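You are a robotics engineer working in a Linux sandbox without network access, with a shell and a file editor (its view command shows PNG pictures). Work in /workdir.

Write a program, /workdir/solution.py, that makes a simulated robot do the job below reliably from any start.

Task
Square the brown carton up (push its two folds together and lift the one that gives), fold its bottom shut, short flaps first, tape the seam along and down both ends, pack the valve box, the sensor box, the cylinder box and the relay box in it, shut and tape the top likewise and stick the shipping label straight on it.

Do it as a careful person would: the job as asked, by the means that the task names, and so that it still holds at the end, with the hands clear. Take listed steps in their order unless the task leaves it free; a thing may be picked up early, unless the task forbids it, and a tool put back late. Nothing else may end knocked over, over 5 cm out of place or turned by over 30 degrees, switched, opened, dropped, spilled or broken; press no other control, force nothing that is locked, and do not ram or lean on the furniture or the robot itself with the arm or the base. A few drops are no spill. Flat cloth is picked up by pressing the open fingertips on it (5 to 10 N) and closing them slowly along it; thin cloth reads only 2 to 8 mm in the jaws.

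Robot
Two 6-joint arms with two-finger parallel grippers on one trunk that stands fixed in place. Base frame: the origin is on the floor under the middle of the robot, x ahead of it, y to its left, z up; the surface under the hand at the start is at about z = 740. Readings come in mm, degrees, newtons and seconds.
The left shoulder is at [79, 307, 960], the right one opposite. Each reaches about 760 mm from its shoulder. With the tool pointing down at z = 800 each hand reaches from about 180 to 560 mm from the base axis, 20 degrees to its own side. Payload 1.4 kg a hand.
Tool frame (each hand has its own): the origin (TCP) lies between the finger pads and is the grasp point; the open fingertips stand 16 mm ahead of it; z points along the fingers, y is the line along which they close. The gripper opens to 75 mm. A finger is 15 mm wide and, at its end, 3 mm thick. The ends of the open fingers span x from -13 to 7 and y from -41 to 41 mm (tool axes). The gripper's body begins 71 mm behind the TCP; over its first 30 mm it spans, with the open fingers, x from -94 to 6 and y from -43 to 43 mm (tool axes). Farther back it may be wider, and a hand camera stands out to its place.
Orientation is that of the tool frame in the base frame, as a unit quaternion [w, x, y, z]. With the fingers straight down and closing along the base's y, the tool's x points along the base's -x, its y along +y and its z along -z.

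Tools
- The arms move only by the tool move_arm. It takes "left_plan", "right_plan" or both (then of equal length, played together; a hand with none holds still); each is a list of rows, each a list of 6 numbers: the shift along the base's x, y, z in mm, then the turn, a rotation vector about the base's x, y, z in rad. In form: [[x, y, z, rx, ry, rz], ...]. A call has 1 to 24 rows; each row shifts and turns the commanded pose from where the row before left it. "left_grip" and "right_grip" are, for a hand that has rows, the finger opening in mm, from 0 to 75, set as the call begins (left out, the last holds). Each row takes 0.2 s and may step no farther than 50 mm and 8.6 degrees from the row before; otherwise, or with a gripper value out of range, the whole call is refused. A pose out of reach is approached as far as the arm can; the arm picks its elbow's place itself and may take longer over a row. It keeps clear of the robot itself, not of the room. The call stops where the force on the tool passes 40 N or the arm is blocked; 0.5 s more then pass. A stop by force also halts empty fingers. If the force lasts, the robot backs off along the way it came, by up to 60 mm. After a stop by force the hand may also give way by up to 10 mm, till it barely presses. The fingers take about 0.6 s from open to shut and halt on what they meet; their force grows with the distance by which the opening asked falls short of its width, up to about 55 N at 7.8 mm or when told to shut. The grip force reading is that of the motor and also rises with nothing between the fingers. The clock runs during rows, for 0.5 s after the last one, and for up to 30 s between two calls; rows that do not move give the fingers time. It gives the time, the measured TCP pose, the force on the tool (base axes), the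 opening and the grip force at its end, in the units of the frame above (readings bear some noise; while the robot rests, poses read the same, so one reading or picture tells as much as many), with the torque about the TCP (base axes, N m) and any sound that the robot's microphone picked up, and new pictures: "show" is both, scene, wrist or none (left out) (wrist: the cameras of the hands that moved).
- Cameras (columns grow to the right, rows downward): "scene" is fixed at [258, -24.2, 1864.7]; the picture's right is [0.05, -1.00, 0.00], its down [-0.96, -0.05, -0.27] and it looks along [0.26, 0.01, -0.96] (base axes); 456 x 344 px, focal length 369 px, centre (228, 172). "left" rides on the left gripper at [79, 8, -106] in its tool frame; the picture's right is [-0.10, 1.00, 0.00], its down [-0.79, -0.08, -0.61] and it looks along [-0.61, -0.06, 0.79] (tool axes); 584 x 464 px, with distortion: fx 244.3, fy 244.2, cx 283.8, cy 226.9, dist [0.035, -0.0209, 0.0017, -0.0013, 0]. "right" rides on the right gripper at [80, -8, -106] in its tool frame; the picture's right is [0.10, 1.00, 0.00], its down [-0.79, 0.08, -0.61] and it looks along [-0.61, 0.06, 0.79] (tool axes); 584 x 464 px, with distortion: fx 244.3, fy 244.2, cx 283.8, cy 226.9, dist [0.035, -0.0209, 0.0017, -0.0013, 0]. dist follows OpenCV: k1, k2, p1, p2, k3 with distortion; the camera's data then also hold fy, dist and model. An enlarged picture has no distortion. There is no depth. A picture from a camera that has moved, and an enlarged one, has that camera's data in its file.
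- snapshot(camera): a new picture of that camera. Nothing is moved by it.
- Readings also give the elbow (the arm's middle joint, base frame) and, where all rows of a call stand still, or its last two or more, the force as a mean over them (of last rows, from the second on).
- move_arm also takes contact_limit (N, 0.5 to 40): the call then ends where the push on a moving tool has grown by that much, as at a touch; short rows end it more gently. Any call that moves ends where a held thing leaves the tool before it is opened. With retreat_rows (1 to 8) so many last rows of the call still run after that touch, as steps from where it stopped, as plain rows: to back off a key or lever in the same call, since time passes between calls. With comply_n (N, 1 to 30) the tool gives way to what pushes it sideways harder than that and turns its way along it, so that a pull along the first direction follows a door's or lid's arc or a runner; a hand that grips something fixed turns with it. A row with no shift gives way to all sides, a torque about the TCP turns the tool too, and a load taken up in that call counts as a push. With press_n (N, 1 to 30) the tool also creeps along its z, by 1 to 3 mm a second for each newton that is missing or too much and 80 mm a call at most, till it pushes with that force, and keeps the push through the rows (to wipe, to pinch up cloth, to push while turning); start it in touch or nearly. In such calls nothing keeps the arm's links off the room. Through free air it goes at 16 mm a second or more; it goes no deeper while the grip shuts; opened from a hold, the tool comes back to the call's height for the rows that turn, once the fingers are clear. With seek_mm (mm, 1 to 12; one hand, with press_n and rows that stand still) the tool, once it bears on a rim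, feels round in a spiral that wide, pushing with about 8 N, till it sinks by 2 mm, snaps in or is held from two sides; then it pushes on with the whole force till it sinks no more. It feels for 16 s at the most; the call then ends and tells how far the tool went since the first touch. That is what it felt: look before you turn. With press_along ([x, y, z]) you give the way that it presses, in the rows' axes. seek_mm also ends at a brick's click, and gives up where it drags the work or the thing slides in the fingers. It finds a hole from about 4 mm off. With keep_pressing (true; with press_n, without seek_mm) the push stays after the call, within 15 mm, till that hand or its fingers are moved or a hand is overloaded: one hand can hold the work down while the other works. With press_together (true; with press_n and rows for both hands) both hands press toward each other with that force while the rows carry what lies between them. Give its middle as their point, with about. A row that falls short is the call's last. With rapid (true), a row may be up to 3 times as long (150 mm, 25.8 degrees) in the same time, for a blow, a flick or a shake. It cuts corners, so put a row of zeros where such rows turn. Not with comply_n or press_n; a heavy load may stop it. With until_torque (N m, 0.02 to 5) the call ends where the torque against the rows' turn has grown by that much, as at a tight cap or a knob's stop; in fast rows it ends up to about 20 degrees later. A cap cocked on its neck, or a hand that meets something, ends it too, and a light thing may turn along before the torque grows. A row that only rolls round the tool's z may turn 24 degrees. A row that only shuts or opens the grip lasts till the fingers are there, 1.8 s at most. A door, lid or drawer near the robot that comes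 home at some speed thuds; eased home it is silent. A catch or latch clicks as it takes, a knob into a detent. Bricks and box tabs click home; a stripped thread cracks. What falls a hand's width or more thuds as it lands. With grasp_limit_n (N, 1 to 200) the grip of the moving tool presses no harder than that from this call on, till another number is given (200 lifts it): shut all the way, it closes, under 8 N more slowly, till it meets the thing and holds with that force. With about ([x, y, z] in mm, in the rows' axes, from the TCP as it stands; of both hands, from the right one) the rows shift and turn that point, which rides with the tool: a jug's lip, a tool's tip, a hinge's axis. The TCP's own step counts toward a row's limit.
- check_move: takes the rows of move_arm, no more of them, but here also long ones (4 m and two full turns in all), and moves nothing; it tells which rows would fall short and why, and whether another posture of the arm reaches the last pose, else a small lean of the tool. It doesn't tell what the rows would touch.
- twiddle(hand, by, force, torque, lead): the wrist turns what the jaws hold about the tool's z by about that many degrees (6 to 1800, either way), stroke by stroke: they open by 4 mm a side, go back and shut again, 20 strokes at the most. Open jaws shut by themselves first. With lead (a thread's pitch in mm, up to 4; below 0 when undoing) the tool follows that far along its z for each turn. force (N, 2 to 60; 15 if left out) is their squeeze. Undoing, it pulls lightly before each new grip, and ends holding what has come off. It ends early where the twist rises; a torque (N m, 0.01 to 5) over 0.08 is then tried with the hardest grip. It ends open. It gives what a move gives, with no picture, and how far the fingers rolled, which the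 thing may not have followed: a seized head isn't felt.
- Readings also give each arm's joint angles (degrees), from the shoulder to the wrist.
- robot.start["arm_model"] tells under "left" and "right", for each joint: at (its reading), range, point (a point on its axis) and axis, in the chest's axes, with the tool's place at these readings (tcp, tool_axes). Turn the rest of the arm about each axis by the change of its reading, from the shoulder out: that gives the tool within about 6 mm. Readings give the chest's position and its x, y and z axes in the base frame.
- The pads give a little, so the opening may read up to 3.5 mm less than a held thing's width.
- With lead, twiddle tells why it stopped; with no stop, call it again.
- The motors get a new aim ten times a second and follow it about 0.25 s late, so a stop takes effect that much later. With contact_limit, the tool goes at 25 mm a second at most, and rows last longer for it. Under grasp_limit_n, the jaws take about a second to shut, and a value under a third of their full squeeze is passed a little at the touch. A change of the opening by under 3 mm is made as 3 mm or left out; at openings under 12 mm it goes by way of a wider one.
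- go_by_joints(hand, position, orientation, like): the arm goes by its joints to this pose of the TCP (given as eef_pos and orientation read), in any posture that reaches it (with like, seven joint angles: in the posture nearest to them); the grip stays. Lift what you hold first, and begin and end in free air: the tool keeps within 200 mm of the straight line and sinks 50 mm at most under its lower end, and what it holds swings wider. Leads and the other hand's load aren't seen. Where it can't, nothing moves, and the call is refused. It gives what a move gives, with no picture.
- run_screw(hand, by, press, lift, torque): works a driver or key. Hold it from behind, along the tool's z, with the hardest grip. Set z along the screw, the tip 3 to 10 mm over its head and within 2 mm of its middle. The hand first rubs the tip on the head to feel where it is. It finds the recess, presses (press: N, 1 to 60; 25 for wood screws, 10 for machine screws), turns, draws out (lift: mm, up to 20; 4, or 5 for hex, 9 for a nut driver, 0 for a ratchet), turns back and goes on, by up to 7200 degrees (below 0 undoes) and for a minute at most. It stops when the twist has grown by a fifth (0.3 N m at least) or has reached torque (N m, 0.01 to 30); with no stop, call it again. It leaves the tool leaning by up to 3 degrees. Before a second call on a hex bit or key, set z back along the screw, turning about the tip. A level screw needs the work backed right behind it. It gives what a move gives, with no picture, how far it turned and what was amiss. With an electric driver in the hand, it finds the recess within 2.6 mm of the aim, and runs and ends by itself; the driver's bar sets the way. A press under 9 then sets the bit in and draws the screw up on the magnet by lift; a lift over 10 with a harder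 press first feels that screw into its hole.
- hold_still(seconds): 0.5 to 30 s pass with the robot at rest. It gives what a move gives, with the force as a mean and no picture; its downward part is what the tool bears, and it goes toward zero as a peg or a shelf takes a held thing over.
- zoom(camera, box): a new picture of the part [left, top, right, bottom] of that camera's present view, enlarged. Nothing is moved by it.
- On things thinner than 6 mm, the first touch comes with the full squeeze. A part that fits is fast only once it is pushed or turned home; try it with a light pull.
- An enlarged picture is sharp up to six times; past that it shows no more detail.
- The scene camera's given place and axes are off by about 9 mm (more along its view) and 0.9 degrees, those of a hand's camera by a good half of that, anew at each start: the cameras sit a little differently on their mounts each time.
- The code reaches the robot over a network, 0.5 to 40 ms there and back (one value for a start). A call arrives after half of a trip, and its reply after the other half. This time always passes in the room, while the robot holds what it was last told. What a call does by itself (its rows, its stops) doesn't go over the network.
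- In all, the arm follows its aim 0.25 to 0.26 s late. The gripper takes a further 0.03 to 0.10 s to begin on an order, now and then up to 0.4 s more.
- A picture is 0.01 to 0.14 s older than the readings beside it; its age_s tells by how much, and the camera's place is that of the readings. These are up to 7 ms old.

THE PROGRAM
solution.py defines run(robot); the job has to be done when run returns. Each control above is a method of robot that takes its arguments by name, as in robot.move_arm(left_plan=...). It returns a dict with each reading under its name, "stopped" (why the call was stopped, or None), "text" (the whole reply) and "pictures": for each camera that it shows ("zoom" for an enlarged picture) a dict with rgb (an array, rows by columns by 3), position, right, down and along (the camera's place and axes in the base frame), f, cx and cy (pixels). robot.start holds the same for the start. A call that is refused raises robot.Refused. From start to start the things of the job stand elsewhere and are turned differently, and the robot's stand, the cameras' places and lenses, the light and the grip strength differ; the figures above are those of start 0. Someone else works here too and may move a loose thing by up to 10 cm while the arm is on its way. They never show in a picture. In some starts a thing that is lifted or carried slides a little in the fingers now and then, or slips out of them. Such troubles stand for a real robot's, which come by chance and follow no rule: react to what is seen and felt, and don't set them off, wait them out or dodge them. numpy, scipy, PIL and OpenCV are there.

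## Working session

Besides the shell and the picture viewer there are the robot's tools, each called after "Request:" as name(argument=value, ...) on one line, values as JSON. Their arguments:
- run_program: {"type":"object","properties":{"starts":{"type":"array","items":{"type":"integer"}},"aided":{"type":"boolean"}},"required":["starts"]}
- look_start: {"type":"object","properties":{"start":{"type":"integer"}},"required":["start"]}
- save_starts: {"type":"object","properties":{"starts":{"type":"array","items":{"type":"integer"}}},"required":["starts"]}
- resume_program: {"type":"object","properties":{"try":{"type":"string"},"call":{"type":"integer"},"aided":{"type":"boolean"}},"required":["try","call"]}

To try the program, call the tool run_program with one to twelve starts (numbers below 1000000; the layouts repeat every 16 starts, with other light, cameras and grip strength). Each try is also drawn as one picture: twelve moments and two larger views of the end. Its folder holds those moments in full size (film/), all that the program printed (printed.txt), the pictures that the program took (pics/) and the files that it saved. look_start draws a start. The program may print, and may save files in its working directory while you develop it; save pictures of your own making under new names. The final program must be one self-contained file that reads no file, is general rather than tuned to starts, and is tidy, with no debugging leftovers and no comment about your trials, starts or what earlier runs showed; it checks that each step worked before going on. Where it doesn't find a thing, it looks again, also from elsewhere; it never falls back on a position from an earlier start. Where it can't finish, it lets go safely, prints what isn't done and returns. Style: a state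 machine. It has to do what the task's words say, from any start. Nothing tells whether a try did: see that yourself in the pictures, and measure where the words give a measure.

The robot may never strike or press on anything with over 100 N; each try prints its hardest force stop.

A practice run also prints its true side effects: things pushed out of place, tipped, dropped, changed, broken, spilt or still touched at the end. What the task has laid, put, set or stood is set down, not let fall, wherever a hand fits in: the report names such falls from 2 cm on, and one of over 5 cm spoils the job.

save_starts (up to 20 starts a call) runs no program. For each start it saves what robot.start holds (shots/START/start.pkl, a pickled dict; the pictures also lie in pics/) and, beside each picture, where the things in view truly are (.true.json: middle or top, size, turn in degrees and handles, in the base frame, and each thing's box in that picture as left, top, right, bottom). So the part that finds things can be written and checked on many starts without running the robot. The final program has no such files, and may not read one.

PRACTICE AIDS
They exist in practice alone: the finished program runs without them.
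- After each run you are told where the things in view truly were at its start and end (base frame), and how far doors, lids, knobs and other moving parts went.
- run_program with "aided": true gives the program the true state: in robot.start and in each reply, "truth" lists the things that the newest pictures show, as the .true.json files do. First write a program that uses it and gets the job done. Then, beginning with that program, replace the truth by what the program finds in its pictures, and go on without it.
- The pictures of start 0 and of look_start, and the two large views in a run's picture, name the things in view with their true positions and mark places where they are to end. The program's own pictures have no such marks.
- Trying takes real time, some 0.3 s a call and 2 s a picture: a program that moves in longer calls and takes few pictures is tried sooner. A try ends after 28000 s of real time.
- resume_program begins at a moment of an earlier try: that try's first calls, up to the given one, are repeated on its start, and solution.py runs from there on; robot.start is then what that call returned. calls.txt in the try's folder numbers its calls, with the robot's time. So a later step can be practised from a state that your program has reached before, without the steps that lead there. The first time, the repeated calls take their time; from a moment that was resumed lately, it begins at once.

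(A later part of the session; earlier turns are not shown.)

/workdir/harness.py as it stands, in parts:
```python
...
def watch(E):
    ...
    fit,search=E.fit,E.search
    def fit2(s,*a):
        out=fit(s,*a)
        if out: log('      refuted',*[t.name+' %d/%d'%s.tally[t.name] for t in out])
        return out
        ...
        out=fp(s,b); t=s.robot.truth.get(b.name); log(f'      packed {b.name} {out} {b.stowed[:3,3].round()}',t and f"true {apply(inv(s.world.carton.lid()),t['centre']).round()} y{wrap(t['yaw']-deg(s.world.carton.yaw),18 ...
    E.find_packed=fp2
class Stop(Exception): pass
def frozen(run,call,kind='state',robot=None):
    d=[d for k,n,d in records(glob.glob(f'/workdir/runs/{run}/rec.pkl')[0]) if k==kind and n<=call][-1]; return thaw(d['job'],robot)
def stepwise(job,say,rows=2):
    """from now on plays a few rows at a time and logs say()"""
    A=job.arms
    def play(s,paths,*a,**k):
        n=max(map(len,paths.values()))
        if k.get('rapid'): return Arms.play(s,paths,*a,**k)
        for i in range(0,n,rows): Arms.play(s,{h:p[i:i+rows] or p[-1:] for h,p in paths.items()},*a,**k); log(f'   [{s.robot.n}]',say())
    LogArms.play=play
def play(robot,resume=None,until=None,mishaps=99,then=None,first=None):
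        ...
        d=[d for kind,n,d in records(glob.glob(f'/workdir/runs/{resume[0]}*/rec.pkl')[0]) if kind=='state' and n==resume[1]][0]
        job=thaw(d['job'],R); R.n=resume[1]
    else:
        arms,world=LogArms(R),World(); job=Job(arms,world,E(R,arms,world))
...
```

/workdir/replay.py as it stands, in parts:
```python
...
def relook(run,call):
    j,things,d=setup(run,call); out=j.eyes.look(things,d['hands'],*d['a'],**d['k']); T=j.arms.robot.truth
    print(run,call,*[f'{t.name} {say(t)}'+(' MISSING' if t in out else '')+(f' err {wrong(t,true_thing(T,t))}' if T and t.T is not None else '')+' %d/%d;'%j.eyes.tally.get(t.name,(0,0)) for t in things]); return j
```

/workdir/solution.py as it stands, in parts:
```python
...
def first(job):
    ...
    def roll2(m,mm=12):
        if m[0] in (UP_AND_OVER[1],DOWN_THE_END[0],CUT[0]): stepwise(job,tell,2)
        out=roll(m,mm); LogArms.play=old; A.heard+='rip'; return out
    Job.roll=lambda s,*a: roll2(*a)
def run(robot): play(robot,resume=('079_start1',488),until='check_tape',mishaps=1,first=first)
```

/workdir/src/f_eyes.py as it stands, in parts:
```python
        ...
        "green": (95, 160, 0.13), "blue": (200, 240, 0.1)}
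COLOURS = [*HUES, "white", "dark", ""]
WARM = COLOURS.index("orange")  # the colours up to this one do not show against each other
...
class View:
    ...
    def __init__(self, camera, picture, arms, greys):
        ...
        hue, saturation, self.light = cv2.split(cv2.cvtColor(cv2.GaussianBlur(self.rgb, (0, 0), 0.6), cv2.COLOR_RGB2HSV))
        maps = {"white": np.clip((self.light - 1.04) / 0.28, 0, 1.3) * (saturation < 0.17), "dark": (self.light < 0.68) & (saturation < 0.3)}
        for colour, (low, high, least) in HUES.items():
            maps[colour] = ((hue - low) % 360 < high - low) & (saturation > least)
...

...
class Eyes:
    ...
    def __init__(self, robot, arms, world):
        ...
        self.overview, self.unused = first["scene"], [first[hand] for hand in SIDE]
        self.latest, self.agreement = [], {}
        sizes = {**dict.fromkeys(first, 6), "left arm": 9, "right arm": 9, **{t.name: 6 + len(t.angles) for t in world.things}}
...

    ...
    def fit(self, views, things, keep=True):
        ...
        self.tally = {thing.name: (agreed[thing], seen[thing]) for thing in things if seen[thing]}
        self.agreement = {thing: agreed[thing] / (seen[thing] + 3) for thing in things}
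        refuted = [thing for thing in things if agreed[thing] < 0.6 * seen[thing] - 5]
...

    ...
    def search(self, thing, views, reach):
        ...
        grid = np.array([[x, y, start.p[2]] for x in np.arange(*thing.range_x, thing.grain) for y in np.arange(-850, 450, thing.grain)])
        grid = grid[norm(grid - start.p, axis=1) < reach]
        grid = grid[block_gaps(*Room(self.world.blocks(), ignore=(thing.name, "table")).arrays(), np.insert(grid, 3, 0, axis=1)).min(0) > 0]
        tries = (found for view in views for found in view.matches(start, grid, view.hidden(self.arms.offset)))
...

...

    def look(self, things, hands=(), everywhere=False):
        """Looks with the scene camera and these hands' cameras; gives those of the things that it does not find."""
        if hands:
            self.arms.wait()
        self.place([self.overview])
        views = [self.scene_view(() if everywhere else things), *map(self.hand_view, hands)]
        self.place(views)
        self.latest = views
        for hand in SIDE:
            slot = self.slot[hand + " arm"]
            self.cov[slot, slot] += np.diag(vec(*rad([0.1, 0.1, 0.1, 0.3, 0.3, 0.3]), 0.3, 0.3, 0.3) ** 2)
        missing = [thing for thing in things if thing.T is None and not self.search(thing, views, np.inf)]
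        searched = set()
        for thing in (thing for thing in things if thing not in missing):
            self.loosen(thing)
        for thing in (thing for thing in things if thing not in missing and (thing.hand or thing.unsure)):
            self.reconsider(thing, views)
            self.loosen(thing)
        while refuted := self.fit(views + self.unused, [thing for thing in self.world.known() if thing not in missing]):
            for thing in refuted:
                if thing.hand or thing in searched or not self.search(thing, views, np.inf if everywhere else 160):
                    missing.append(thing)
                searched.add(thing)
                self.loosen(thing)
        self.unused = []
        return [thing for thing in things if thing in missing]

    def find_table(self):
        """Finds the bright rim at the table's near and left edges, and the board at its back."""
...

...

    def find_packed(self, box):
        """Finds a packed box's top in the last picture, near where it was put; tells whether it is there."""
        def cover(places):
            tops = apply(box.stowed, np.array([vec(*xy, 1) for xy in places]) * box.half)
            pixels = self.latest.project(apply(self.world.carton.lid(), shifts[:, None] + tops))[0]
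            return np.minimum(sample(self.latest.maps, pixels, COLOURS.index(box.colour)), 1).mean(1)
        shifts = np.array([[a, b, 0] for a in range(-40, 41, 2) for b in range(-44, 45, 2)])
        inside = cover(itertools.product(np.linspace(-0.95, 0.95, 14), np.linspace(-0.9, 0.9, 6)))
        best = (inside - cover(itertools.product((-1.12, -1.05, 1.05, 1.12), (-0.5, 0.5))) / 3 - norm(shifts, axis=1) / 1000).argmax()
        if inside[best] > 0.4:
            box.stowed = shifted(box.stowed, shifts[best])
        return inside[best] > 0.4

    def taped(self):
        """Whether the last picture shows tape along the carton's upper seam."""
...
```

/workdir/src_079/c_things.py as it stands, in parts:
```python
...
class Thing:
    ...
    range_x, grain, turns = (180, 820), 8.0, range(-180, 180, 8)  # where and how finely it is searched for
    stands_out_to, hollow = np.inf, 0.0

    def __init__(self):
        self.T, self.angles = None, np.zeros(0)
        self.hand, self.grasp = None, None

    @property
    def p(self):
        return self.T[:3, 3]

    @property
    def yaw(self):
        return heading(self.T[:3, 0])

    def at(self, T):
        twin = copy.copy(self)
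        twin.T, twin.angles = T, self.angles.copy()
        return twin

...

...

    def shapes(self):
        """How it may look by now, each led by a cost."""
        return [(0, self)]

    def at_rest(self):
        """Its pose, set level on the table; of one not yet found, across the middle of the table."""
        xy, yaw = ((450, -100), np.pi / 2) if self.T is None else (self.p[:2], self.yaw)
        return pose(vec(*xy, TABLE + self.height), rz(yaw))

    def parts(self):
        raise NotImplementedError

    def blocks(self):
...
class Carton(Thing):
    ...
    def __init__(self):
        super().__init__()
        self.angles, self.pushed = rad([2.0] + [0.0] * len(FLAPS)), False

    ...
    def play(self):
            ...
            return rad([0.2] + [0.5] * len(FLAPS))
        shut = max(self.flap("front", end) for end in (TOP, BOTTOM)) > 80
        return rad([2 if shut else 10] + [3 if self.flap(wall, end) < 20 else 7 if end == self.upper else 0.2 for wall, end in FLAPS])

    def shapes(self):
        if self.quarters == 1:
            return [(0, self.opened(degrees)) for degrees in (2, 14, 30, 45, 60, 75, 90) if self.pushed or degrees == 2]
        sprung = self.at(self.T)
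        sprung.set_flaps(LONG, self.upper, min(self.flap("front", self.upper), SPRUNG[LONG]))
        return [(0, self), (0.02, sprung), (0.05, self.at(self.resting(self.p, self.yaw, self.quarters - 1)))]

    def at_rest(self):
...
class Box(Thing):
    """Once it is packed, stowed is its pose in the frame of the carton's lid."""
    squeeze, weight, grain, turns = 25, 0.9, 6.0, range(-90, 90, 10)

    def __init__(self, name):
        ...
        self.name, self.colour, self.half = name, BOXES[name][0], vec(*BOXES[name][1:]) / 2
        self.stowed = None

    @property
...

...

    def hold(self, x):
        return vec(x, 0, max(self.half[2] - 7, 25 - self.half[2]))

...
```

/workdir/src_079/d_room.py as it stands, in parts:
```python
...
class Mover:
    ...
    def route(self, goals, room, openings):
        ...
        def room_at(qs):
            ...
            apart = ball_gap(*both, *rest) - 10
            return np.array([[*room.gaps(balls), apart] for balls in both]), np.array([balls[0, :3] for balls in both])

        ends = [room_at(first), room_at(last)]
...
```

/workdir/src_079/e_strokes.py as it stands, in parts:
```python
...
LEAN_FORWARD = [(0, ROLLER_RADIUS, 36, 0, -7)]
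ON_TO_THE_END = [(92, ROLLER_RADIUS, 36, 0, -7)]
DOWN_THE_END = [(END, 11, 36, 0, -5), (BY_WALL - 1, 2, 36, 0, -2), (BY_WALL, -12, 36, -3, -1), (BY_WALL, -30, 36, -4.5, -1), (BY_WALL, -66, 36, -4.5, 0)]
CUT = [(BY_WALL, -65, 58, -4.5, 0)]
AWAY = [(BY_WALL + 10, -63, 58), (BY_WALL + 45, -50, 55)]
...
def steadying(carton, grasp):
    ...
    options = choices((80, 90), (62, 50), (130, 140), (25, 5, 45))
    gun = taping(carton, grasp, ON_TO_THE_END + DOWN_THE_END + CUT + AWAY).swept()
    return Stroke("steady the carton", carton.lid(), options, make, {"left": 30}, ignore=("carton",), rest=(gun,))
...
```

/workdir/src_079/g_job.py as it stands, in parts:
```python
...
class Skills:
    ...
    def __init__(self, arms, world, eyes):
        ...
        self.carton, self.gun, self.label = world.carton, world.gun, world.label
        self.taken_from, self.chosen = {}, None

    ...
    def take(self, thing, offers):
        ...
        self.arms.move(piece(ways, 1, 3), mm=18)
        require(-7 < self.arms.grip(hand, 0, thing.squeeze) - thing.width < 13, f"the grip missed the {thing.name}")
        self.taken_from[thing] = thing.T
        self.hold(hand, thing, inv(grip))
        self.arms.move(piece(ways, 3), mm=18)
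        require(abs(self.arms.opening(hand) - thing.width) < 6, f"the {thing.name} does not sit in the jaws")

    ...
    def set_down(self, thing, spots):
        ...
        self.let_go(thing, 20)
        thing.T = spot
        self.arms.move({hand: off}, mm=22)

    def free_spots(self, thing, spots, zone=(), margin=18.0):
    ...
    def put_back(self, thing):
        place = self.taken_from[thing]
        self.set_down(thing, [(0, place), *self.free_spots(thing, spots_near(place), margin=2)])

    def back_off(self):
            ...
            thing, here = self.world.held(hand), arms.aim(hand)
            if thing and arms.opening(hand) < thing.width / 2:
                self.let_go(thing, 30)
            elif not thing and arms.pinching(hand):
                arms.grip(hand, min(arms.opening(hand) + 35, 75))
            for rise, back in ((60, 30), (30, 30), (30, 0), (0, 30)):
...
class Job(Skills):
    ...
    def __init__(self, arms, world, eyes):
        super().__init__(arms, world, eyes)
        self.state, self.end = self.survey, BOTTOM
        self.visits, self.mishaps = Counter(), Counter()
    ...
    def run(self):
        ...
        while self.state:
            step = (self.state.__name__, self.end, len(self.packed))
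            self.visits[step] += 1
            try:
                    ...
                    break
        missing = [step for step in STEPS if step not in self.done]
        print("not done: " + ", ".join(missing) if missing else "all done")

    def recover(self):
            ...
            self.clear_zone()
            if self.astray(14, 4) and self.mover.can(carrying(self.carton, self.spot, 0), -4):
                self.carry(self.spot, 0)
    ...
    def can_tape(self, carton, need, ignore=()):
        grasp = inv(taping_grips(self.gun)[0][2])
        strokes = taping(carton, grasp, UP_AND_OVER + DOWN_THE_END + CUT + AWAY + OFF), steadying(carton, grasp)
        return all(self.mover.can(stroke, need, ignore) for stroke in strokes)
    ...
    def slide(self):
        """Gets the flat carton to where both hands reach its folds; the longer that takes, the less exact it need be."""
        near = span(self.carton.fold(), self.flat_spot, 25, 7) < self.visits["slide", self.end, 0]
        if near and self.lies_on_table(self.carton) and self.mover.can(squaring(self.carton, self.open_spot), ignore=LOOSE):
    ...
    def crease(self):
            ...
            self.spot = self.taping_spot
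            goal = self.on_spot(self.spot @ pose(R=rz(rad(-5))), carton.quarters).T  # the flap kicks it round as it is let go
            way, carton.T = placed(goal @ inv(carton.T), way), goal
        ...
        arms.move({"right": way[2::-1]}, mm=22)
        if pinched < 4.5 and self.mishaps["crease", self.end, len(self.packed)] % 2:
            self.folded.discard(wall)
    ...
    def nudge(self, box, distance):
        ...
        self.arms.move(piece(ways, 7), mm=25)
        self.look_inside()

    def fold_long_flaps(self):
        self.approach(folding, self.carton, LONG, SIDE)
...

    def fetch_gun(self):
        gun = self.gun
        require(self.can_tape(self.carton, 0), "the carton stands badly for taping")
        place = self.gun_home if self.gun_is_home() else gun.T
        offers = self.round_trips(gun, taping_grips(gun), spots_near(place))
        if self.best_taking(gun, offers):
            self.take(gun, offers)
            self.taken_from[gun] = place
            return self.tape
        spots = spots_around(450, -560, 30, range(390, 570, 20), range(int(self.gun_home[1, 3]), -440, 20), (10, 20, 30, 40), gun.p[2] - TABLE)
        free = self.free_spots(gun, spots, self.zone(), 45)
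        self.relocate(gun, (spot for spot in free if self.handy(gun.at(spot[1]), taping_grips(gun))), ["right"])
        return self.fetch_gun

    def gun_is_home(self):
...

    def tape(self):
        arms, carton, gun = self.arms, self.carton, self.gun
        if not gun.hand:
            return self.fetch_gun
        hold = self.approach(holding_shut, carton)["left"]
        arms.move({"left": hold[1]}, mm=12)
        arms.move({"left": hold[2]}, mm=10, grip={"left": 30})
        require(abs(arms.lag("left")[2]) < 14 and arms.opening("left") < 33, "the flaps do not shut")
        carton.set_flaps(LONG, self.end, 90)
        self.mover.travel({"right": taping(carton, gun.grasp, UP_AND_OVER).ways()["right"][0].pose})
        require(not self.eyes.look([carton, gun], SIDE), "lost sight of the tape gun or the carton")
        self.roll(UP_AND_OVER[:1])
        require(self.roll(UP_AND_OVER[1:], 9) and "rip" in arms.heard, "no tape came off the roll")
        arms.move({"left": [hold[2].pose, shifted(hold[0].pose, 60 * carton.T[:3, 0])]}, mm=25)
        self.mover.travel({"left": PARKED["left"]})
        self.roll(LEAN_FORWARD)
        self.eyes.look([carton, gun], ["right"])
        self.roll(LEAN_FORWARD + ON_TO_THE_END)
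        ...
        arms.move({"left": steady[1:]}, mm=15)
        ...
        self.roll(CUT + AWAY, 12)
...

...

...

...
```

```bash
cd /workdir; cat > /tmp/e.py <<'E'
from ed import *
rep('f','agreed[thing] / (seen[thing] + 3) for','(agreed[thing] + 3) / (seen[thing] + 4) for')
rep('f','self.latest, self.agreement = [], {}','self.latest, self.agreement = {}, {}')
fun('f','''
    def reconsider(self, thing, views, reach):
        """Takes the guess at the thing's shape and place, or at how it sits in the fingers, that agrees best with the pictures."""
        def merit(cost, guess):
            thing.become(guess.at(guess.T))
            self.loosen(thing)
            self.fit(views, self.world.known(), keep=False)
            return self.agreement[thing] - cost
        believed = thing.at(thing.T)
        guesses = [(-0.03, believed), *(believed.slipped() if thing.hand else believed.shapes())]
        if not thing.hand and self.search(thing, views, reach):
            guesses.append((0.03, thing.at(thing.T)))
        thing.become(max(guesses, key=lambda guess: merit(*guess))[1])
        self.loosen(thing)
''')
fun('f','''
    def look(self, things, hands=(), everywhere=False):
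        """Looks with the scene camera and these hands' cameras; gives those of the things that it does not find."""
        if hands:
            self.arms.wait()
        self.place([self.overview])
        views = [self.scene_view(() if everywhere else things), *map(self.hand_view, hands)]
        self.place(views)
        self.latest = {view.camera: view for view in views}
        for hand in SIDE:
            slot = self.slot[hand + " arm"]
            self.cov[slot, slot] += np.diag(vec(*rad([0.1, 0.1, 0.1, 0.3, 0.3, 0.3]), 0.3, 0.3, 0.3) ** 2)
        missing = [thing for thing in things if thing.T is None and not self.search(thing, views, np.inf)]
        found, searched, reach = [thing for thing in things if thing not in missing], set(), np.inf if everywhere else 160
        for thing in found:
            self.loosen(thing)
        self.fit(views, self.world.known(), keep=False)
        for thing in [thing for thing in found if self.agreement[thing] < 0.82]:
            self.reconsider(thing, views, reach)
        while refuted := self.fit(views + self.unused, [thing for thing in self.world.known() if thing not in missing]):
            for thing in refuted:
                if thing.hand or thing in searched or not self.search(thing, views, reach):
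                    missing.append(thing)
                searched.add(thing)
                self.loosen(thing)
        self.unused = []
        return [thing for thing in things if thing in missing]
''')
fun('f','''
    def share(self, camera, colour, points):
        """How much of that colour these points (in the frame of the carton's lid) show in the camera's last picture."""
        view = self.latest[camera]
        shown = np.where(view.hidden(self.arms.offset), np.nan, np.minimum(view.maps[COLOURS.index(colour)], 1))
        values = sample(shown, view.project(apply(self.world.carton.lid(), points))[0], order=0, outside=np.nan)
        return np.nansum(values, axis=-1) / np.maximum(np.isfinite(values).sum(-1), values.shape[-1] / 2)
''',after='find_table')
fun('f','''
    def find_packed(self, box):
        """Finds a packed box's top in the right hand's last picture, near where it was put; tells whether it is there."""
        def cover(alongs, acrosses):
            tops = apply(box.stowed, np.array([vec(*xy, 1) for xy in itertools.product(alongs, acrosses)]) * box.half)
            return self.share("right", box.colour, shifts[:, None] + tops)
        shifts = np.array([[a, b, 0] for a in range(-40, 41, 2) for b in range(-44, 45, 2)])
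        inside = cover(np.linspace(-0.97, 0.97, 16), np.linspace(-0.9, 0.9, 6))
        best = (inside - cover((-1.12, -1.04, 1.04, 1.12), (-0.5, 0.5)) / 3 - norm(shifts, axis=1) / 1000).argmax()
        if inside[best] > 0.4:
            box.stowed = shifted(box.stowed, shifts[best])
        self.score = inside[best]
        return inside[best] > 0.4
''')
fun('f','''
    def tape_on_seam(self):
        return self.share("scene", "orange", [[s, across, 0] for s in range(-100, 101, 10) for across in (-6, 6)]) > 0.7

    def tape_on_end(self, hand):
        return self.share(hand, "orange", [[SIDE[hand] * END, across, -down] for down in range(8, 36, 3) for across in (-6, 0, 6)]) > 0.6
''',name='taped')
rep('f','''        grid = grid[norm(grid - start.p, axis=1) < reach]
''','''        grid = grid[(norm(grid - start.p, axis=1) < reach) & self.world.before_board(grid)]
''')
fun('c','''
    def before_board(self, points):
        return self.board.T is None or apply(inv(self.board.T), points)[:, 1] > 10
''',after='held')
rep('c','''        return [(0, self)]

''','''        return [(0, self)]

    def slipped(self):
        """How else it may sit in the fingers by now, each led by a cost."""
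        for shift, notches in itertools.product((ZERO, 14 * UP, 14 * AHEAD, -14 * AHEAD), range(-2, 3)):
            twin = self.at(self.T)
            twin.grasp = turned(shifted(self.grasp, shift), notches * rad(self.swivel) * LEFTWARD, TIP)
            yield 0.01 * abs(notches), twin

''')
rep('c','''    stands_out_to, hollow = np.inf, 0.0
''','''    stands_out_to, hollow, swivel = np.inf, 0.0, 8.0
''')
rep('c','''        if self.quarters == 1:
            return [(0, self.opened(degrees))''','''        if self.quarters == 1 and self.flap("left", BOTTOM) < 30:
            return [(0, self.opened(degrees))''')
rep('c','''        return [(0, self), (0.02, sprung), (0.05, self.at(self.resting(self.p, self.yaw, self.quarters - 1)))]
''','''        tipped = [(0.08, self.at(self.resting(self.p, self.yaw, self.quarters + roll))) for roll in (-1, 1) if self.flap("left", TOP) < 30]
        return [(0, self), (0.02, sprung), *tipped]
''')
rep('c','''        return rad([2 if shut else 10] + [3 if self.flap(wall, end) < 20 else 7 if end == self.upper else 0.2 for wall, end in FLAPS])
''','''        loose = [end == self.upper and end not in self.taped for _, end in FLAPS]
        return rad([2 if self.taped else 10] + [3 if self.flap(*flap) < 20 else 7 if free else 0.2 for flap, free in zip(FLAPS, loose)])
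''')
rep('c','''        shut = max(self.flap("front", end) for end in (TOP, BOTTOM)) > 80
''','')
rep('c','''self.angles, self.pushed = rad([2.0] + [0.0] * len(FLAPS)), False''','''self.angles, self.pushed, self.taped = rad([2.0] + [0.0] * len(FLAPS)), False, frozenset()''')
rep('c','''        sprung.set_flaps(LONG, self.upper, min(self.flap("front", self.upper), SPRUNG[LONG]))
''','''        sprung.set_flaps(LONG, self.upper, min(self.flap("front", self.upper), SPRUNG[LONG]))
        sprung.taped -= {self.upper}
''')
rep('c','''    squeeze, weight, grain, turns = 25, 0.9, 6.0, range(-90, 90, 10)
''','''    squeeze, weight, grain, turns, swivel = 25, 0.9, 6.0, range(-90, 90, 10), 22.0
''')
rep('c','''        self.stowed = None
''','''        self.stowed, self.dropped = None, False
''')
rep('c','''    def hold(self, x):
''','''    def shapes(self):
        """On its base; after a fall also on its side or its end."""
        for cost, order in ((0, [0, 1, 2]), (0.04, [0, 2, 1]), (0.08, [1, 2, 0]))[:3 if self.dropped else 1]:
            twin = self.at(self.T)
            twin.half = np.sort(self.half)[::-1][order]
            yield cost, twin.at(twin.at_rest())

    def hold(self, x):
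''')
E
./py /tmp/e.py; cat > /tmp/t.py <<'E'
from replay import *
import re,time
def patch(j):
    j.carton.taped=frozenset([-1])
    for b in j.world.boxes: b.dropped=False
for run,n in (('079_start2',430),('079_start2',442),('079_start2',288),*[(r,int(re.findall(r'\[(\d+)\] look r .*carton.*%s box'%b,open(f'runs/{r}/log.txt').read())[0])) for r in ('079_start1','079_start3','079_start9') for b in ('sensor','relay')]):
    j,things,d=setup(run,n); patch(j); t=time.time(); out=j.eyes.look(things,d['hands'],*d['a'],**d['k']); T=j.arms.robot.truth
    print(run,n,'%.1fs'%(time.time()-t),*[f'{t.name} '+(' MISSING' if t in out else '')+(f' err {wrong(t,true_thing(T,t))}' if T and t.T is not None else '')+' %d/%d;'%j.eyes.tally.get(t.name,(0,0))+(f' grasp {t.grasp[:3,3]} pitch {deg(np.arcsin(t.grasp[2,0])):.0f} tilt {T[t.name]["tilt"]}' if t.hand else '') for t in things])
    if d['hands']:
      for b in j.packed:
        out=j.eyes.find_packed(b); t=T.get(b.name); print('   ',b.name,out,'%.2f'%j.eyes.score,b.stowed[:3,3],t and apply(inv(true_carton(T,j.carton).lid()),t['centre']))
E
./py /tmp/t.py
```

```text
079_start2 430 6.0s carton  err [-8.5  7.5  0.7] [ 0.2  0.2 -0.6] 140/148; relay box  err [-12.8  10.9  10.2] [0.  0.  6.8] 21/21; grasp [ 3.5 -0.1 33.8] pitch 26 tilt 43
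    valve box True 0.97 [ 11.3  53.5 -78.3] [  6.4  51.9 -80.6]
    sensor box True 0.75 [  8.8 -48.1 -82.3] [ -1.  -47.6 -82.6]
    cylinder box False 0.29 [-14.7  -1.1 -80.3] [-15.3  -1.9 -77.6]
079_start2 442 0.6s relay box  err [-14.8  11.4  10.2] [-0.  -0.   9.7] 28/32; grasp [ 4.  -0.2 35.6] pitch -0 tilt 40
    valve box True 0.94 [ 15.3  51.5 -78.3] [  6.5  52.  -80.6]
    sensor box True 0.73 [ 14.8 -50.1 -82.3] [ -1.  -47.5 -84.6]
    cylinder box False 0.28 [-14.7  -1.1 -80.3] [-16.5  -2.4 -81.6]
079_start2 288 0.4s tape gun  err ? 184/189; valve box  err [-6.5 12.2 -0. ] [ 0.1 -0.   0.7] 48/52; sensor box  err [-3.7 13.6 -0. ] [ 0.1 -0.  -2.3] 37/44; cylinder box  err [-4.6  9.7  0. ] [0.  0.  0.4] 46/46; relay box  err [-2.6 11.3 -0. ] [0.  0.1 4.2] 38/38;
079_start1 318 1.4s carton  err [-5.2 -5.3  0.1] [-0.   0.2 -0.9] 151/152; sensor box  err [-5.1 -6.9 -1.6] [ 0.  -0.  -0.9] 28/28; grasp [ 5.8  0.  12.6] pitch -2 tilt 6
    valve box True 0.66 [  2.9  18.3 -78.3] [  1.4  17.6 -78.6]
079_start1 378 1.0s carton  err [-4.6 -6.   0.3] [-0.   0.1 -1.1] 147/152; relay box  err [-6.  -7.1 -1.2] [ 0.   0.  -1.5] 27/27; grasp [ 6.4 -0.1  7.1] pitch -0 tilt 5
    valve box True 0.96 [  4.9  48.3 -78.3] [  3.5  47.6 -79.6]
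    sensor box True 0.82 [  6.6 -49.2 -82.3] [  2.  -50.1 -83.6]
    cylinder box False 0.30 [ -9.7  -5.7 -80.3] [ -9.3  -6.3 -81.6]
079_start3 251 0.6s carton  err [-4.9  1.   0.3] [ 0.1  0.  -0.1] 259/262; sensor box  err [-0.9 -1.2 -2.6] [ 0.   0.  -0.5] 33/33; grasp [5.3 0.2 7.2] pitch 0 tilt 4
    valve box True 0.66 [  3.1  15.4 -78.3] [  4.   16.  -77.6]
079_start3 303 0.6s carton  err [-4.6  1.1  0.4] [0.1 0.1 0.1] 257/260; relay box  err [-1.4 -1.3 -3. ] [ 0.  -0.  -0.2] 23/23; grasp [4.6 0.3 6.2] pitch 0 tilt 5
    valve box True 0.91 [  5.1  51.4 -78.3] [  5.5  52.2 -80.6]
    sensor box True 0.96 [  2.  -50.6 -82.3] [  3.8 -50.2 -83.6]
    cylinder box False 0.24 [-15.2  -4.  -80.3] [-13.8  -4.6 -81.6]
079_start9 328 0.6s carton  err [3.7 4.9 0.2] [0.2 0.1 0.2] 190/192; sensor box  err [7.2 3.2 0.1] [-0.   0.   0.3] 35/35; grasp [4.3 0.  7.1] pitch -1 tilt 5
    valve box True 0.58 [  3.4  14.2 -78.3] [  1.6  16.8 -77.6]
079_start9 380 0.5s carton  err [3.7 4.5 0.5] [0.2 0.1 0.3] 184/188; relay box  err [6.  4.3 4.1] [-0.   0.  -0.2] 28/29; grasp [3.8 0.2 8.5] pitch -2 tilt 6
    valve box True 0.96 [  5.4  50.2 -78.3] [  3.3  53.1 -79.6]
    sensor box True 0.95 [  5.1 -52.5 -82.3] [ -0.3 -50.3 -83.6]
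    cylinder box False 0.23 [-16.1  -2.5 -80.3] [-15.5  -1.8 -81.6]
```

```bash
cd /workdir; cat > /tmp/t2.py <<'E'
from replay import *
import re
ims=[]
for run,n in (('079_start2',442),('079_start1',378),('079_start3',303),('079_start9',380)):
    j,things,d=setup(run,n); j.arms.wait(); vs=[j.eyes.scene_view(things),j.eyes.hand_view('right')]; j.eyes.place(vs); v=vs[1]
    hsv=cv2.cvtColor(cv2.GaussianBlur(v.rgb,(0,0),.6),cv2.COLOR_RGB2HSV); b=j.world.boxes[2]; h=b.half
    p=v.project(apply(j.carton.lid()@b.stowed,[[x*h[0],y*h[1],h[2]] for x in np.linspace(.3,.9,6) for y in (-.5,0,.5)]))[0].round().astype(int)
    print(run,np.percentile(hsv[p[:,1],p[:,0]],[20,50,80],axis=0).T.round(2).tolist())
    ims.append(np.vstack([np.clip(v.rgb*150,0,255)[:250,170:420],np.dstack([v.maps[0],v.maps[COLOURS.index('white')]/1.3,v.hidden(j.arms.offset)])[:250,170:420]*255]))
cv2.imwrite('v/a.png',np.hstack(ims)[...,::-1])
E
./py /tmp/t2.py
```

```text
079_start2 [[275.93, 326.39, 347.01], [0.04, 0.05, 0.06], [0.75, 0.88, 1.08]]
079_start1 [[131.96, 133.44, 134.52], [0.42, 0.42, 0.43], [0.55, 0.56, 0.68]]
079_start3 [[131.98, 132.44, 133.06], [0.4, 0.42, 0.43], [0.6, 0.61, 0.61]]
079_start9 [[135.51, 137.01, 139.09], [0.4, 0.42, 0.43], [0.53, 0.55, 0.56]][ WARN:0@0.639] global loadsave.cpp:1063 imwrite_ Unsupported depth image for selected encoder is fallbacked to CV_8U.
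```

View /workdir/v/a.png

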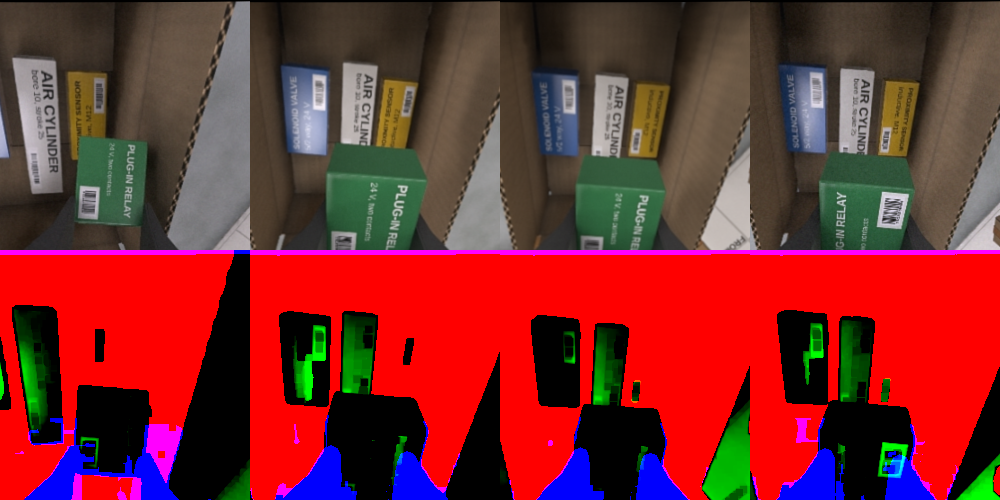

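```bash
cd /workdir; cat > /tmp/e.py <<'E'
from ed import *
rep('f','COLOURS = [*HUES, "white", "dark", ""]','COLOURS = [*HUES, "white", "pale", "dark", ""]')
rep('f','''        maps = {"white": np.clip((self.light - 1.04) / 0.28, 0, 1.3) * (saturation < 0.17), "dark": (self.light < 0.68) & (saturation < 0.3)}
''','''        maps = {"pale": (self.light > 0.5) & (saturation < 0.17), "dark": (self.light < 0.68) & (saturation < 0.3)}
        maps["white"] = np.clip((self.light - 1.04) / 0.28, 0, 1.3) * maps["pale"]
''')
rep('f','return self.share("right", box.colour, shifts[:, None] + tops)','return self.share("right", box.colour.replace("white", "pale"), shifts[:, None] + tops)')
rep('e','''ON_TO_THE_END = [(92, ROLLER_RADIUS, 36, 0, -7)]
DOWN_THE_END = [(END, 11, 36, 0, -5), (BY_WALL - 1, 2, 36, 0, -2), (BY_WALL, -12, 36, -3, -1), (BY_WALL, -30, 36, -4.5, -1), (BY_WALL, -66, 36, -4.5, 0)]
''','''ON_TO_THE_END = [(92, ROLLER_RADIUS, 36, 1, -7)]
OVER_THE_EDGE = [(END, 11, 36, 1.5, -5), (BY_WALL + 2, 6, 36, 1.5, -1.5), (BY_WALL + 4, -10, 36, 0.5, -1.5)]
DOWN_THE_END = [(BY_WALL, -16, 36, -3, -1.5), (BY_WALL, -30, 36, -4.5, -1), (BY_WALL, -66, 36, -4.5, 0)]
''')
rep('e','ON_TO_THE_END + DOWN_THE_END + CUT + AWAY','ON_TO_THE_END + OVER_THE_EDGE + DOWN_THE_END + CUT + AWAY')
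rep('d','''            return np.array([[*room.gaps(balls), apart] for balls in both]), np.array([balls[0, :3] for balls in both])
''','''            over_table = [(balls[0, 0] - self.world.near) / 3 if self.world.held(h) else np.inf for h, balls in zip(hands, both)]
            return np.column_stack([[[*room.gaps(balls), apart] for balls in both], over_table]), np.array([balls[0, :3] for balls in both])
''')
rep('g','UP_AND_OVER + DOWN_THE_END + CUT + AWAY + OFF','UP_AND_OVER + OVER_THE_EDGE + DOWN_THE_END + CUT + AWAY + OFF')
fun('g','''
    def hold_flaps_shut(self):
        """Gives the way by which the left hand then comes off them."""
        arms, carton = self.arms, self.carton
        above, halfway, shut = self.approach(holding_shut, carton)["left"]
        if carton.flap("front", self.end) < 72:
            arms.move({"left": halfway}, mm=12)
        else:
            arms.move({"left": shut.pose}, mm=18, grip={"left": 30})
        arms.move({"left": shut}, mm=10, grip={"left": 30})
        arms.wait()
        if abs(arms.lag("left")[2]) > 15 or arms.opening("left") > 34:
            self.state = self.fold_long_flaps
            raise Trouble("the flaps do not shut")
        carton.set_flaps(LONG, self.end, 90)
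        return [shut.pose, shifted(above.pose, 60 * carton.T[:3, 0])]
''',after='roll')
fun('g','''
    def tape(self):
        arms, carton, gun = self.arms, self.carton, self.gun
        if not gun.hand:
            return self.fetch_gun
        off_the_flaps = self.hold_flaps_shut()
        self.mover.travel({"right": taping(carton, gun.grasp, UP_AND_OVER).ways()["right"][0].pose})
        require(not self.eyes.look([carton, gun], SIDE), "lost sight of the tape gun or the carton")
        self.check_hold(gun)
        self.roll(UP_AND_OVER[:1])
        require(self.roll(UP_AND_OVER[1:], 9) and "rip" in arms.heard, "no tape came off the roll")
        carton.taped |= {self.end}
        arms.move({"left": off_the_flaps}, mm=25)
        self.mover.travel({"left": PARKED["left"]})
        self.roll(LEAN_FORWARD)
        self.eyes.look([carton, gun], ["right"])
        self.roll(LEAN_FORWARD + ON_TO_THE_END)
        steady = self.approach(lambda carton: steadying(carton, gun.grasp), carton, also=[gun])["left"]
        arms.move({"left": steady[1:]}, mm=15)
        self.roll(OVER_THE_EDGE, 7)
        for _ in range(3):
            if arms.lag("right")[2] < -8:  # the roller still sits on the edge
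                carton.T = carton.T @ pose(6 * ALONG)
                self.roll(OVER_THE_EDGE[-1:], 7)
        went_down = self.roll(DOWN_THE_END, 7)
        self.roll(CUT + AWAY, 12)
        arms.move({"left": steady[1::-1]}, mm=20)
        self.mover.travel({"left": PARKED["left"]})
        self.roll(OFF, 25)
        require(went_down, "the tape did not go down the second end")
        return self.check_tape
''')
fun('g','''
    def check_tape(self):
        """Tapes anew unless tape shows along the seam and down both ends; if only an end stays in doubt, it goes on at last."""
        carton = self.carton
        if self.gun.hand:
            self.put_back(self.gun)
        strokes = {hand: viewing_end(carton, hand) for hand in SIDE}
        self.go({hand: stroke.ways(self.mover.choose(stroke))[hand][0].pose for hand, stroke in strokes.items()}, dict.fromkeys(SIDE, 75))
        require(not self.eyes.look([carton], SIDE), "the carton is not where it was")
        if self.eyes.tape_on_seam() and all(map(self.eyes.tape_on_end, SIDE)):
            self.done.add("top taped" if self.end == TOP else "bottom taped")
        elif not self.eyes.tape_on_seam() or self.visits[self.step] < 2:
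            return self.fetch_gun
        return self.return_gun if self.end == TOP else self.turn_over
''')
fun('g','''
    def check_hold(self, thing):
        require(span(thing.grasp, self.taken_with[thing], 16, thing.swivel + 3) < 1, f"the {thing.name} has slid in the fingers")
''',after='hold')
rep('g','''        require(-7 < self.arms.grip(hand, 0, thing.squeeze) - thing.width < 13, f"the grip missed the {thing.name}")
        self.taken_from[thing] = thing.T
''','''        require(-11 < self.arms.grip(hand, 0, thing.squeeze) - thing.width < 13, f"the grip missed the {thing.name}")
        self.taken_from[thing], self.taken_with[thing] = thing.T, inv(grip)
''')
rep('g','require(abs(self.arms.opening(hand) - thing.width) < 6,','require(-11 < self.arms.opening(hand) - thing.width < 6,')
rep('g','self.taken_from, self.chosen = {}, None','self.taken_from, self.taken_with, self.chosen = {}, {}, None')
rep('g','''            if thing and arms.opening(hand) < thing.width / 2:
                self.let_go(thing, 30)
''','''            if thing and arms.opening(hand) < thing.width / 2:
                self.let_go(thing, 30)
                thing.dropped = True
''')
rep('c','self.stowed, self.dropped = None, False','self.stowed = None')
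rep('c','''        self.hand, self.grasp = None, None
''','''        self.hand, self.grasp, self.dropped = None, None, False
''')
rep('g','''        self.set_down(thing, [(0, place), *self.free_spots(thing, spots_near(place), margin=2)])
''','''        turned_round = [(40, turned(place, rad(turn) * UP, place[:3, 3])) for turn in range(45, 360, 45)]
        self.set_down(thing, [(0, place), *self.free_spots(thing, spots_near(place) + turned_round, margin=2)])
''')
rep('g','''        ways = self.approach(packing, self.carton, box, also=[box])
''','''        ways = self.approach(packing, self.carton, box, also=[box])
        self.check_hold(box)
''')
rep('g','''        self.look_inside()
        return self.pack
''','''        if box in self.look_inside() and not self.eyes.look([box], everywhere=True) and norm(box.p - self.carton.p) > 110:
            self.packed.remove(box)
        else:
            box.T = None
        return self.pack
''')
fun('g','''
    def look_inside(self):
        """Sees where the packed boxes lie, with the right hand over them; gives those that do not show."""
        self.arms.grip("right", 75)
        require(not self.eyes.look([self.carton], ["right"]), "the carton is not where it was")
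        return [box for box in self.packed if not self.eyes.find_packed(box)]
''')
rep('g','self.spot @ pose(R=rz(rad(-5))), carton.quarters).T  # the flap kicks it round as it is let go','self.spot @ pose(R=rz(rad(0 if self.packed else -5))), carton.quarters).T  # the flap kicks an empty carton round')
rep('g','self.astray(14, 4)','self.astray(18, 5)')
rep('g','''            step = (self.state.__name__, self.end, len(self.packed))
''','''            step = self.step = (self.state.__name__, self.end, len(self.packed))
''')
rep('g','self.visits["slide", self.end, 0]','self.visits[self.step]')
rep('g','self.mishaps["crease", self.end, len(self.packed)]','self.mishaps[self.step]')
rep('g','self.state, self.end = self.survey, BOTTOM','self.state, self.end, self.step = self.survey, BOTTOM, None')
rep('g','''        missing = [step for step in STEPS if step not in self.done]
''','''        self.finish()

    def finish(self):
        """Leaves the hands empty and clear, and tells what is not done."""
        for tidy_up in (self.back_off, self.empty_hands, self.park) if self.state else ():
            with contextlib.suppress(Trouble, self.arms.robot.Refused):
                tidy_up()
        missing = [step for step in STEPS if step not in self.done]
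''')
fun('g','''
    def fetch_gun(self):
        gun = self.gun
        require(self.can_tape(self.carton, 0), "the carton stands badly for taping")
        self.find_gun()
        offers = self.round_trips(gun, taping_grips(gun), spots_near(self.gun_home if self.gun_is_home() else gun.T))
        if self.best_taking(gun, offers):
            self.take(gun, offers)
            return self.tape
        spots = spots_around(450, -560, 30, range(390, 570, 20), range(int(self.gun_home[1, 3]), -440, 20), (10, 20, 30, 40), gun.p[2] - TABLE)
        free = self.free_spots(gun, spots, self.zone(), 45)
        self.relocate(gun, (spot for spot in free if self.handy(gun.at(spot[1]), taping_grips(gun))), ["right"])
        return self.fetch_gun
''')
E
./py /tmp/e.py; grep -n 'gun_home\|taken_from' src/g_job.py
```

```text
35:        self.taken_from, self.taken_with, self.chosen = {}, {}, None
85:        self.taken_from[thing], self.taken_with[thing] = thing.T, inv(grip)
132:        place = self.taken_from[thing]
172:        self.gun_home = self.flat_spot = self.open_spot = self.standing_spot = self.taping_spot = self.packing_spot = None
233:        self.gun_home = self.gun.T
488:        offers = self.round_trips(gun, taping_grips(gun), spots_near(self.gun_home if self.gun_is_home() else gun.T))
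492:        spots = spots_around(450, -560, 30, range(390, 570, 20), range(int(self.gun_home[1, 3]), -440, 20), (10, 20, 30, 40), gun.p[2] - TABLE)
498:        return span(self.gun.T, self.gun_home, 40, 25) < 1
569:            self.relocate(self.gun, spots_near(self.gun_home), ["right"])
```

```bash
cd /workdir; cat > /tmp/e.py <<'E'
from ed import *
rep('c','''        self.hand, self.grasp, self.dropped = None, None, False
''','''        self.hand, self.grasp, self.dropped = None, None, False
        self.home, self.borrowed = None, False
''')
rep('c','''    def at(self, T):
''','''    @property
    def at_home(self):
        return self.home is not None and span(self.T, self.home, 40, 25) < 1

    @property
    def place(self):
        """Where it is put back if it is taken now."""
        return self.home if self.at_home else self.T

    def at(self, T):
''')
rep('g','''        self.taken_from[thing], self.taken_with[thing] = thing.T, inv(grip)
''','''        self.taken_from[thing], self.taken_with[thing] = thing.place, inv(grip)
        if not thing.borrowed:
            thing.home, thing.borrowed = thing.place, True
''')
rep('g','''        thing.T = spot
''','''        thing.T = spot
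        thing.borrowed = not thing.at_home
''')
rep('g','self.gun_home = self.flat_spot =','self.flat_spot =')
rep('g','        self.gun_home = self.gun.T\n','')
rep('g','        self.find_gun()\n','')
rep('g','spots_near(self.gun_home if self.gun_is_home() else gun.T)','spots_near(gun.place)')
rep('g','range(int(self.gun_home[1, 3]), -440, 20)','range(min(int(gun.p[1]), -560), -440, 20)')
fun('g','',name='gun_is_home')
rep('g','if not self.gun_is_home():','if not self.gun.at_home:')
rep('g','spots_near(self.gun_home)','spots_near(self.gun.home)')
rep('harness.py',"""        job=thaw(d['job'],R); R.n=resume[1]
""","""        job=thaw(d['job'],R); R.n=resume[1]; upgrade(job)
""")
rep('harness.py',"class Stop(Exception): pass","""def upgrade(j):
    if not hasattr(j,'taken_with'):
        j.taken_with={t:t.grasp for t in j.world.things}; j.carton.taped=frozenset([-1] if 'bottom taped' in j.done else [])
        for t in j.world.things: t.dropped=t.borrowed=False; t.home=None
        j.gun.home=j.gun_home; j.packed=list(j.world.boxes) if 'boxes packed' in j.done else j.packed
        for b in j.packed: b.T=None
class Stop(Exception): pass""")
rep('harness.py',"    E.find_packed=fp2\n","""    E.find_packed=fp2
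    sh=E.share
    def sh2(s,c,col,p):
        out=sh(s,c,col,p)
        if col=='orange': log(f'      tape {c} {out:.2f}')
        return out
    E.share=sh2
    rc=E.reconsider
    def rc2(s,t,*a):
        was=say(t); g=s.agreement[t]; rc(s,t,*a); log(f'      reconsider {t.name} {g:.2f}', 'same' if say(t)==was else f'{was} -> {say(t)}',getattr(t,'half',''))
    E.reconsider=rc2
""")
rep('harness.py',"""    def fit2(s,*a):
        out=fit(s,*a)
        if out:""","""    def fit2(s,*a,**k):
        out=fit(s,*a,**k)
        if out and not k:""")
E
./py /tmp/e.py; sed -i 's/DOWN_THE_END\[0\],/OVER_THE_EDGE[0],DOWN_THE_END[0],/; s/until=.check_tape./until="peel_label"/' solution.py
```

```text
(no output)
```

Request:
resume_program(try="079_start1", call=488, aided=true)

```text
start 1: the program ran to its end; ended at 771 s after 108 calls; force stops 0; side effects: none; picture: runs/083_start1/film.png
truly, at the start (base frame, mm): brown carton middle [520.0, -205.0, 742.0], turned -90.0 degrees; valve box middle [457.0, 202.0, 758.0], turned -145.0 degrees; brown carton inside top [475.0, -205.0, 818.0], turned -90.0 degrees; sensor box middle [409.0, 15.0, 754.0], turned -85.0 degrees; cylinder box middle [610.0, 170.0, 756.0], turned 90.0 degrees; relay box middle [574.0, -47.0, 757.0], turned 66.0 degrees; shipping label middle [665.0, 10.0, 815.0], turned -90.0 degrees; brown carton front bottom flap middle [431.0, -205.0, 742.0], turned to 0.0 degrees (shut 90.0, open 0.0); brown carton back bottom flap middle [431.0, -355.0, 751.0], turned to 0.0 degrees (shut 90.0, open 0.0); brown carton left bottom flap middle [435.0, -170.0, 748.0], turned to 0.0 degrees (shut 90.0, open 0.0); brown carton back wall middle [520.0, -355.0, 751.0], turned to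 178.0 degrees (shut 90.0, open 0.0); brown carton left wall middle [520.0, -170.0, 748.0], turned to 2.0 degrees (shut 90.0, open 0.0); brown carton front top flap middle [609.0, -205.0, 742.0], turned to 0.0 degrees (shut 90.0, open 0.0); brown carton left top flap middle [605.0, -170.0, 748.0], turned to 0.0 degrees (shut 90.0, open 0.0); brown carton back top flap middle [609.0, -355.0, 751.0], turned to 0.0 degrees (shut 90.0, open 0.0)
truly, at the end (base frame, mm): brown carton middle [516.0, -101.0, 792.0], turned -58.0 degrees; shipping label middle [665.0, 10.0, 815.0], turned -90.0 degrees
truly, parts that move: brown carton front bottom flap turns from 90 (shut) to 0 (open) degrees: 0 at the start, 0 to 90 on the way, 90 at the end; brown carton back bottom flap turns from 90 (shut) to 0 (open) degrees: 0 at the start, 0 to 0 on the way, 0 at the end; brown carton left bottom flap turns from 90 (shut) to 0 (open) degrees: 0 at the start, 0 to 89.7 on the way, 89.7 at the end; brown carton back wall turns from 90 (shut) to 0 (open) degrees: 178 at the start, 92.6 to 178 on the way, 92.6 at the end; brown carton left wall turns from 90 (shut) to 0 (open) degrees: 2 at the start, 2 to 87.4 on the way, 87.4 at the end; brown carton front top flap turns from 90 (shut) to 0 (open) degrees: 0 at the start, 0 to 90.6 on the way, 90.5 at the end; brown carton left top flap turns from 90 (shut) to 0 (open) degrees: 0 at the start, 0 to 99.9 on the way, 99.9 at the end; brown carton back top flap turns from 90 (shut) to 0 (open) degrees: 0 at the start, 0 to 90.6 on the way, 90.4 at the end
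```

```bash
cd /workdir; ./lg 083_start1 | sed 's/ | (.*//; s/!move_arm: //' | cut -c1-150 | sed -n '8,200p' | tr '\n' ';' | sed 's/; \[[0-9]*\] heard/ heard/g' | tr ';' '\n' | grep -v '^ *$' | head -90
```

```text
 reconsider tape gun 0.74 same 
 [502] look lr cpu6.8 carton (450,-150,792) y121 roll0 sq88 lb86 rb89 fb91 bb86 lt89 rt92 ft90 bt90 err [-3.1 -5.7 -0.4] [-0.5 -0.3 -0.8] 377/411
 tap
 [503] roll2 t687 R lag[2 -5 1] F[-2 -2 4] g21.8 roller goal[-151 0 -58] true[-146 -3 -60] heard: rip
 [504] goal[-134 0 -58] true[-126 -1 -58] slope96 heard: snap, rip
 [506] goal[-126 0 -49] true[-126 -4 -52] slope95
 [508] goal[-126 0 -32] true[-127 -3 -35] slope95 heard: rip
 [510] goal[-126 0 -14] true[-126 -2 -17] slope95
 [512] goal[-126 0 -3] true[-126 -4 -3] slope93
 [514] goal[-124 0 8] true[-113 -6 11] slope93
 [516] goal[-121 0 20] true[-113 -2 14] slope92
 [518] goal[-112 0 26] true[-113 -7 24] slope90
 [520] goal[-96 0 26] true[-97 -4 22] slope90 heard: rip
 [522] goal[-96 0 12] true[-94 -6 11] slope90 heard: rip
 [524] goal[-86 0 12] true[-87 -4 12] slope89
 [526] goal[-72 0 12] true[-76 -5 12] slope88 heard: rip
 [528] goal[-57 0 12] true[-64 -4 12] slope87 heard: rip
 [530] goal[-43 0 12] true[-52 -4 12] slope85
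 [532] goal[-28 0 12] true[-40 -3 12] slope84 heard: rip
 [534] goal[-14 0 12] true[-24 -6 12] slope83
 [536] tape t704 L lag[0 0 2] F[0 0 0] g30.2
 [537] tape t707 L lag[-1 1 -1] F[0 1 -3] g30.2 heard: rip
 [538] roll2 t710 R lag[0 -5 2] F[0 0 -6] g21.8 roller goal[0 0 13] true[-5 -6 12]
 [541] look r cpu0.6 carton (450,-149,792) y121 roll0 sq88 lb86 rb89 fb91 bb86 lt89 rt92 ft90 bt90 err [-3.3 -5 0.2] [-0.1 -0.2 -0.9] 276/285
 tape gu heard: rip, rip
 [542] roll2 t714 R lag[0 -11 1] F[0 1 -6] g21.8 roller goal[92 0 13] true[98 -10 13] 
 [543] approach t717 L lag[-3 0 -1] F[0 -1 0] g30.2 
 reconsider tape gun 0.74 same 
 [546] look l cpu4.8 carton (450,-149,792) y122 roll0 sq88 lb86 rb89 fb91 bb86 lt89 rt92 ft90 bt90 err [-2.7 -5 0.3] [-0.2 -0.3 -0.8] 357/374
 tape gu
 [547] tape t724 L lag[-1 -1 1] F[0 0 -18] g29.1
 [548] goal[106 0 12] true[128 -12 -3] slope39
 [550] goal[118 0 9] true[145 -11 -18] slope40
 [552] goal[128 0 6] true[150 -14 -9] slope39
 [554] goal[129 0 -5] true[146 -11 -16] slope38
 [556] goal[130 0 -10] true[145 -9 -22] slope38 heard: rip
 [558] goal[126 0 -16] true[127 -3 -20] slope35 heard: rip
 [560] goal[126 0 -30] true[126 -7 -32] slope35
 [562] goal[126 0 -42] true[126 -5 -44] slope34 heard: rip, snap, rip
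 [564] goal[126 0 -54] true[126 -6 -54] slope34 heard: rip
 [566] goal[126 0 -66] true[126 -6 -65] slope34
 [568] goal[124 0 -68] true[124 -6 -69] slope40
 [570] goal[124 0 -69] true[127 -5 -70] slope48
 [572] goal[125 0 -67] true[128 -10 -60] slope53
 [574] goal[136 0 -63] true[142 -7 -67] slope58
 [576] goal[153 0 -57] true[159 -6 -59] slope56
 [578] goal[171 0 -50] true[173 -6 -51] slope54
 [580] tape t742 L lag[0 0 1] F[0 0 -1] g30.2 
 [581] tape t744 L lag[-1 0 0] F[0 0 -1] g30.2  heard: snap
 [582] roll2 t746 R lag[-2 -4 -2] F[0 0 0] g21.8 roller goal[196 0 45] true[201 -6 43] 
== [582] check_tape t746 wall150 pics41
 [585] set_down t758 R lag[0 -5 -4] F[-1 0 2] g21.8 roller goal[-501 14 -31] true[-494 5 -30]
 [586] set_down t759 R lag[-1 -3 -6] F[-1 0 -4] g21.8 roller goal[-501 14 -78] true[-496 6 -71] 
 [587] let_go t760 R lag[0 -5 0] F[-1 0 1] g41.7 
 [588] set_down t761 R lag[-1 -5 0] F[-1 0 1] g41.7 
 [589] check_tape t766 L lag[-1 -1 1] F[0 0 0] g30.2 R lag[1 -4 1] F[1 -1 2] g41.7
 [590] check_tape t767 L lag[-2 1 1] F[0 0 0] g75.0 R lag[1 -5 1] F[1 -1 2] g74.8 
 [594] look lr cpu0.8 carton (449,-150,793) y122 roll0 sq88 lb86 rb89 fb91 bb86 lt89 rt92 ft90 bt90 err [-3.8 -5.3 0.6] [0 -0.3 -0.8] 586/598
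 tape scene 1.00
 tape left 1.00
 tape right 1.00
== [594] return_gun t768 wall169 pics44
 [595] park t771 L lag[0 0 0] F[0 0 -1] g75.0 R lag[-3 -6 -3] F[-2 -1 -7] g74.8 | ?
 [596] look cpu0.3 tape gun (553,-589,769) y23 err ? 186/191
== [596] peel_label t771 wall171 pics45
== [596] end t771 wall171 pics45
```

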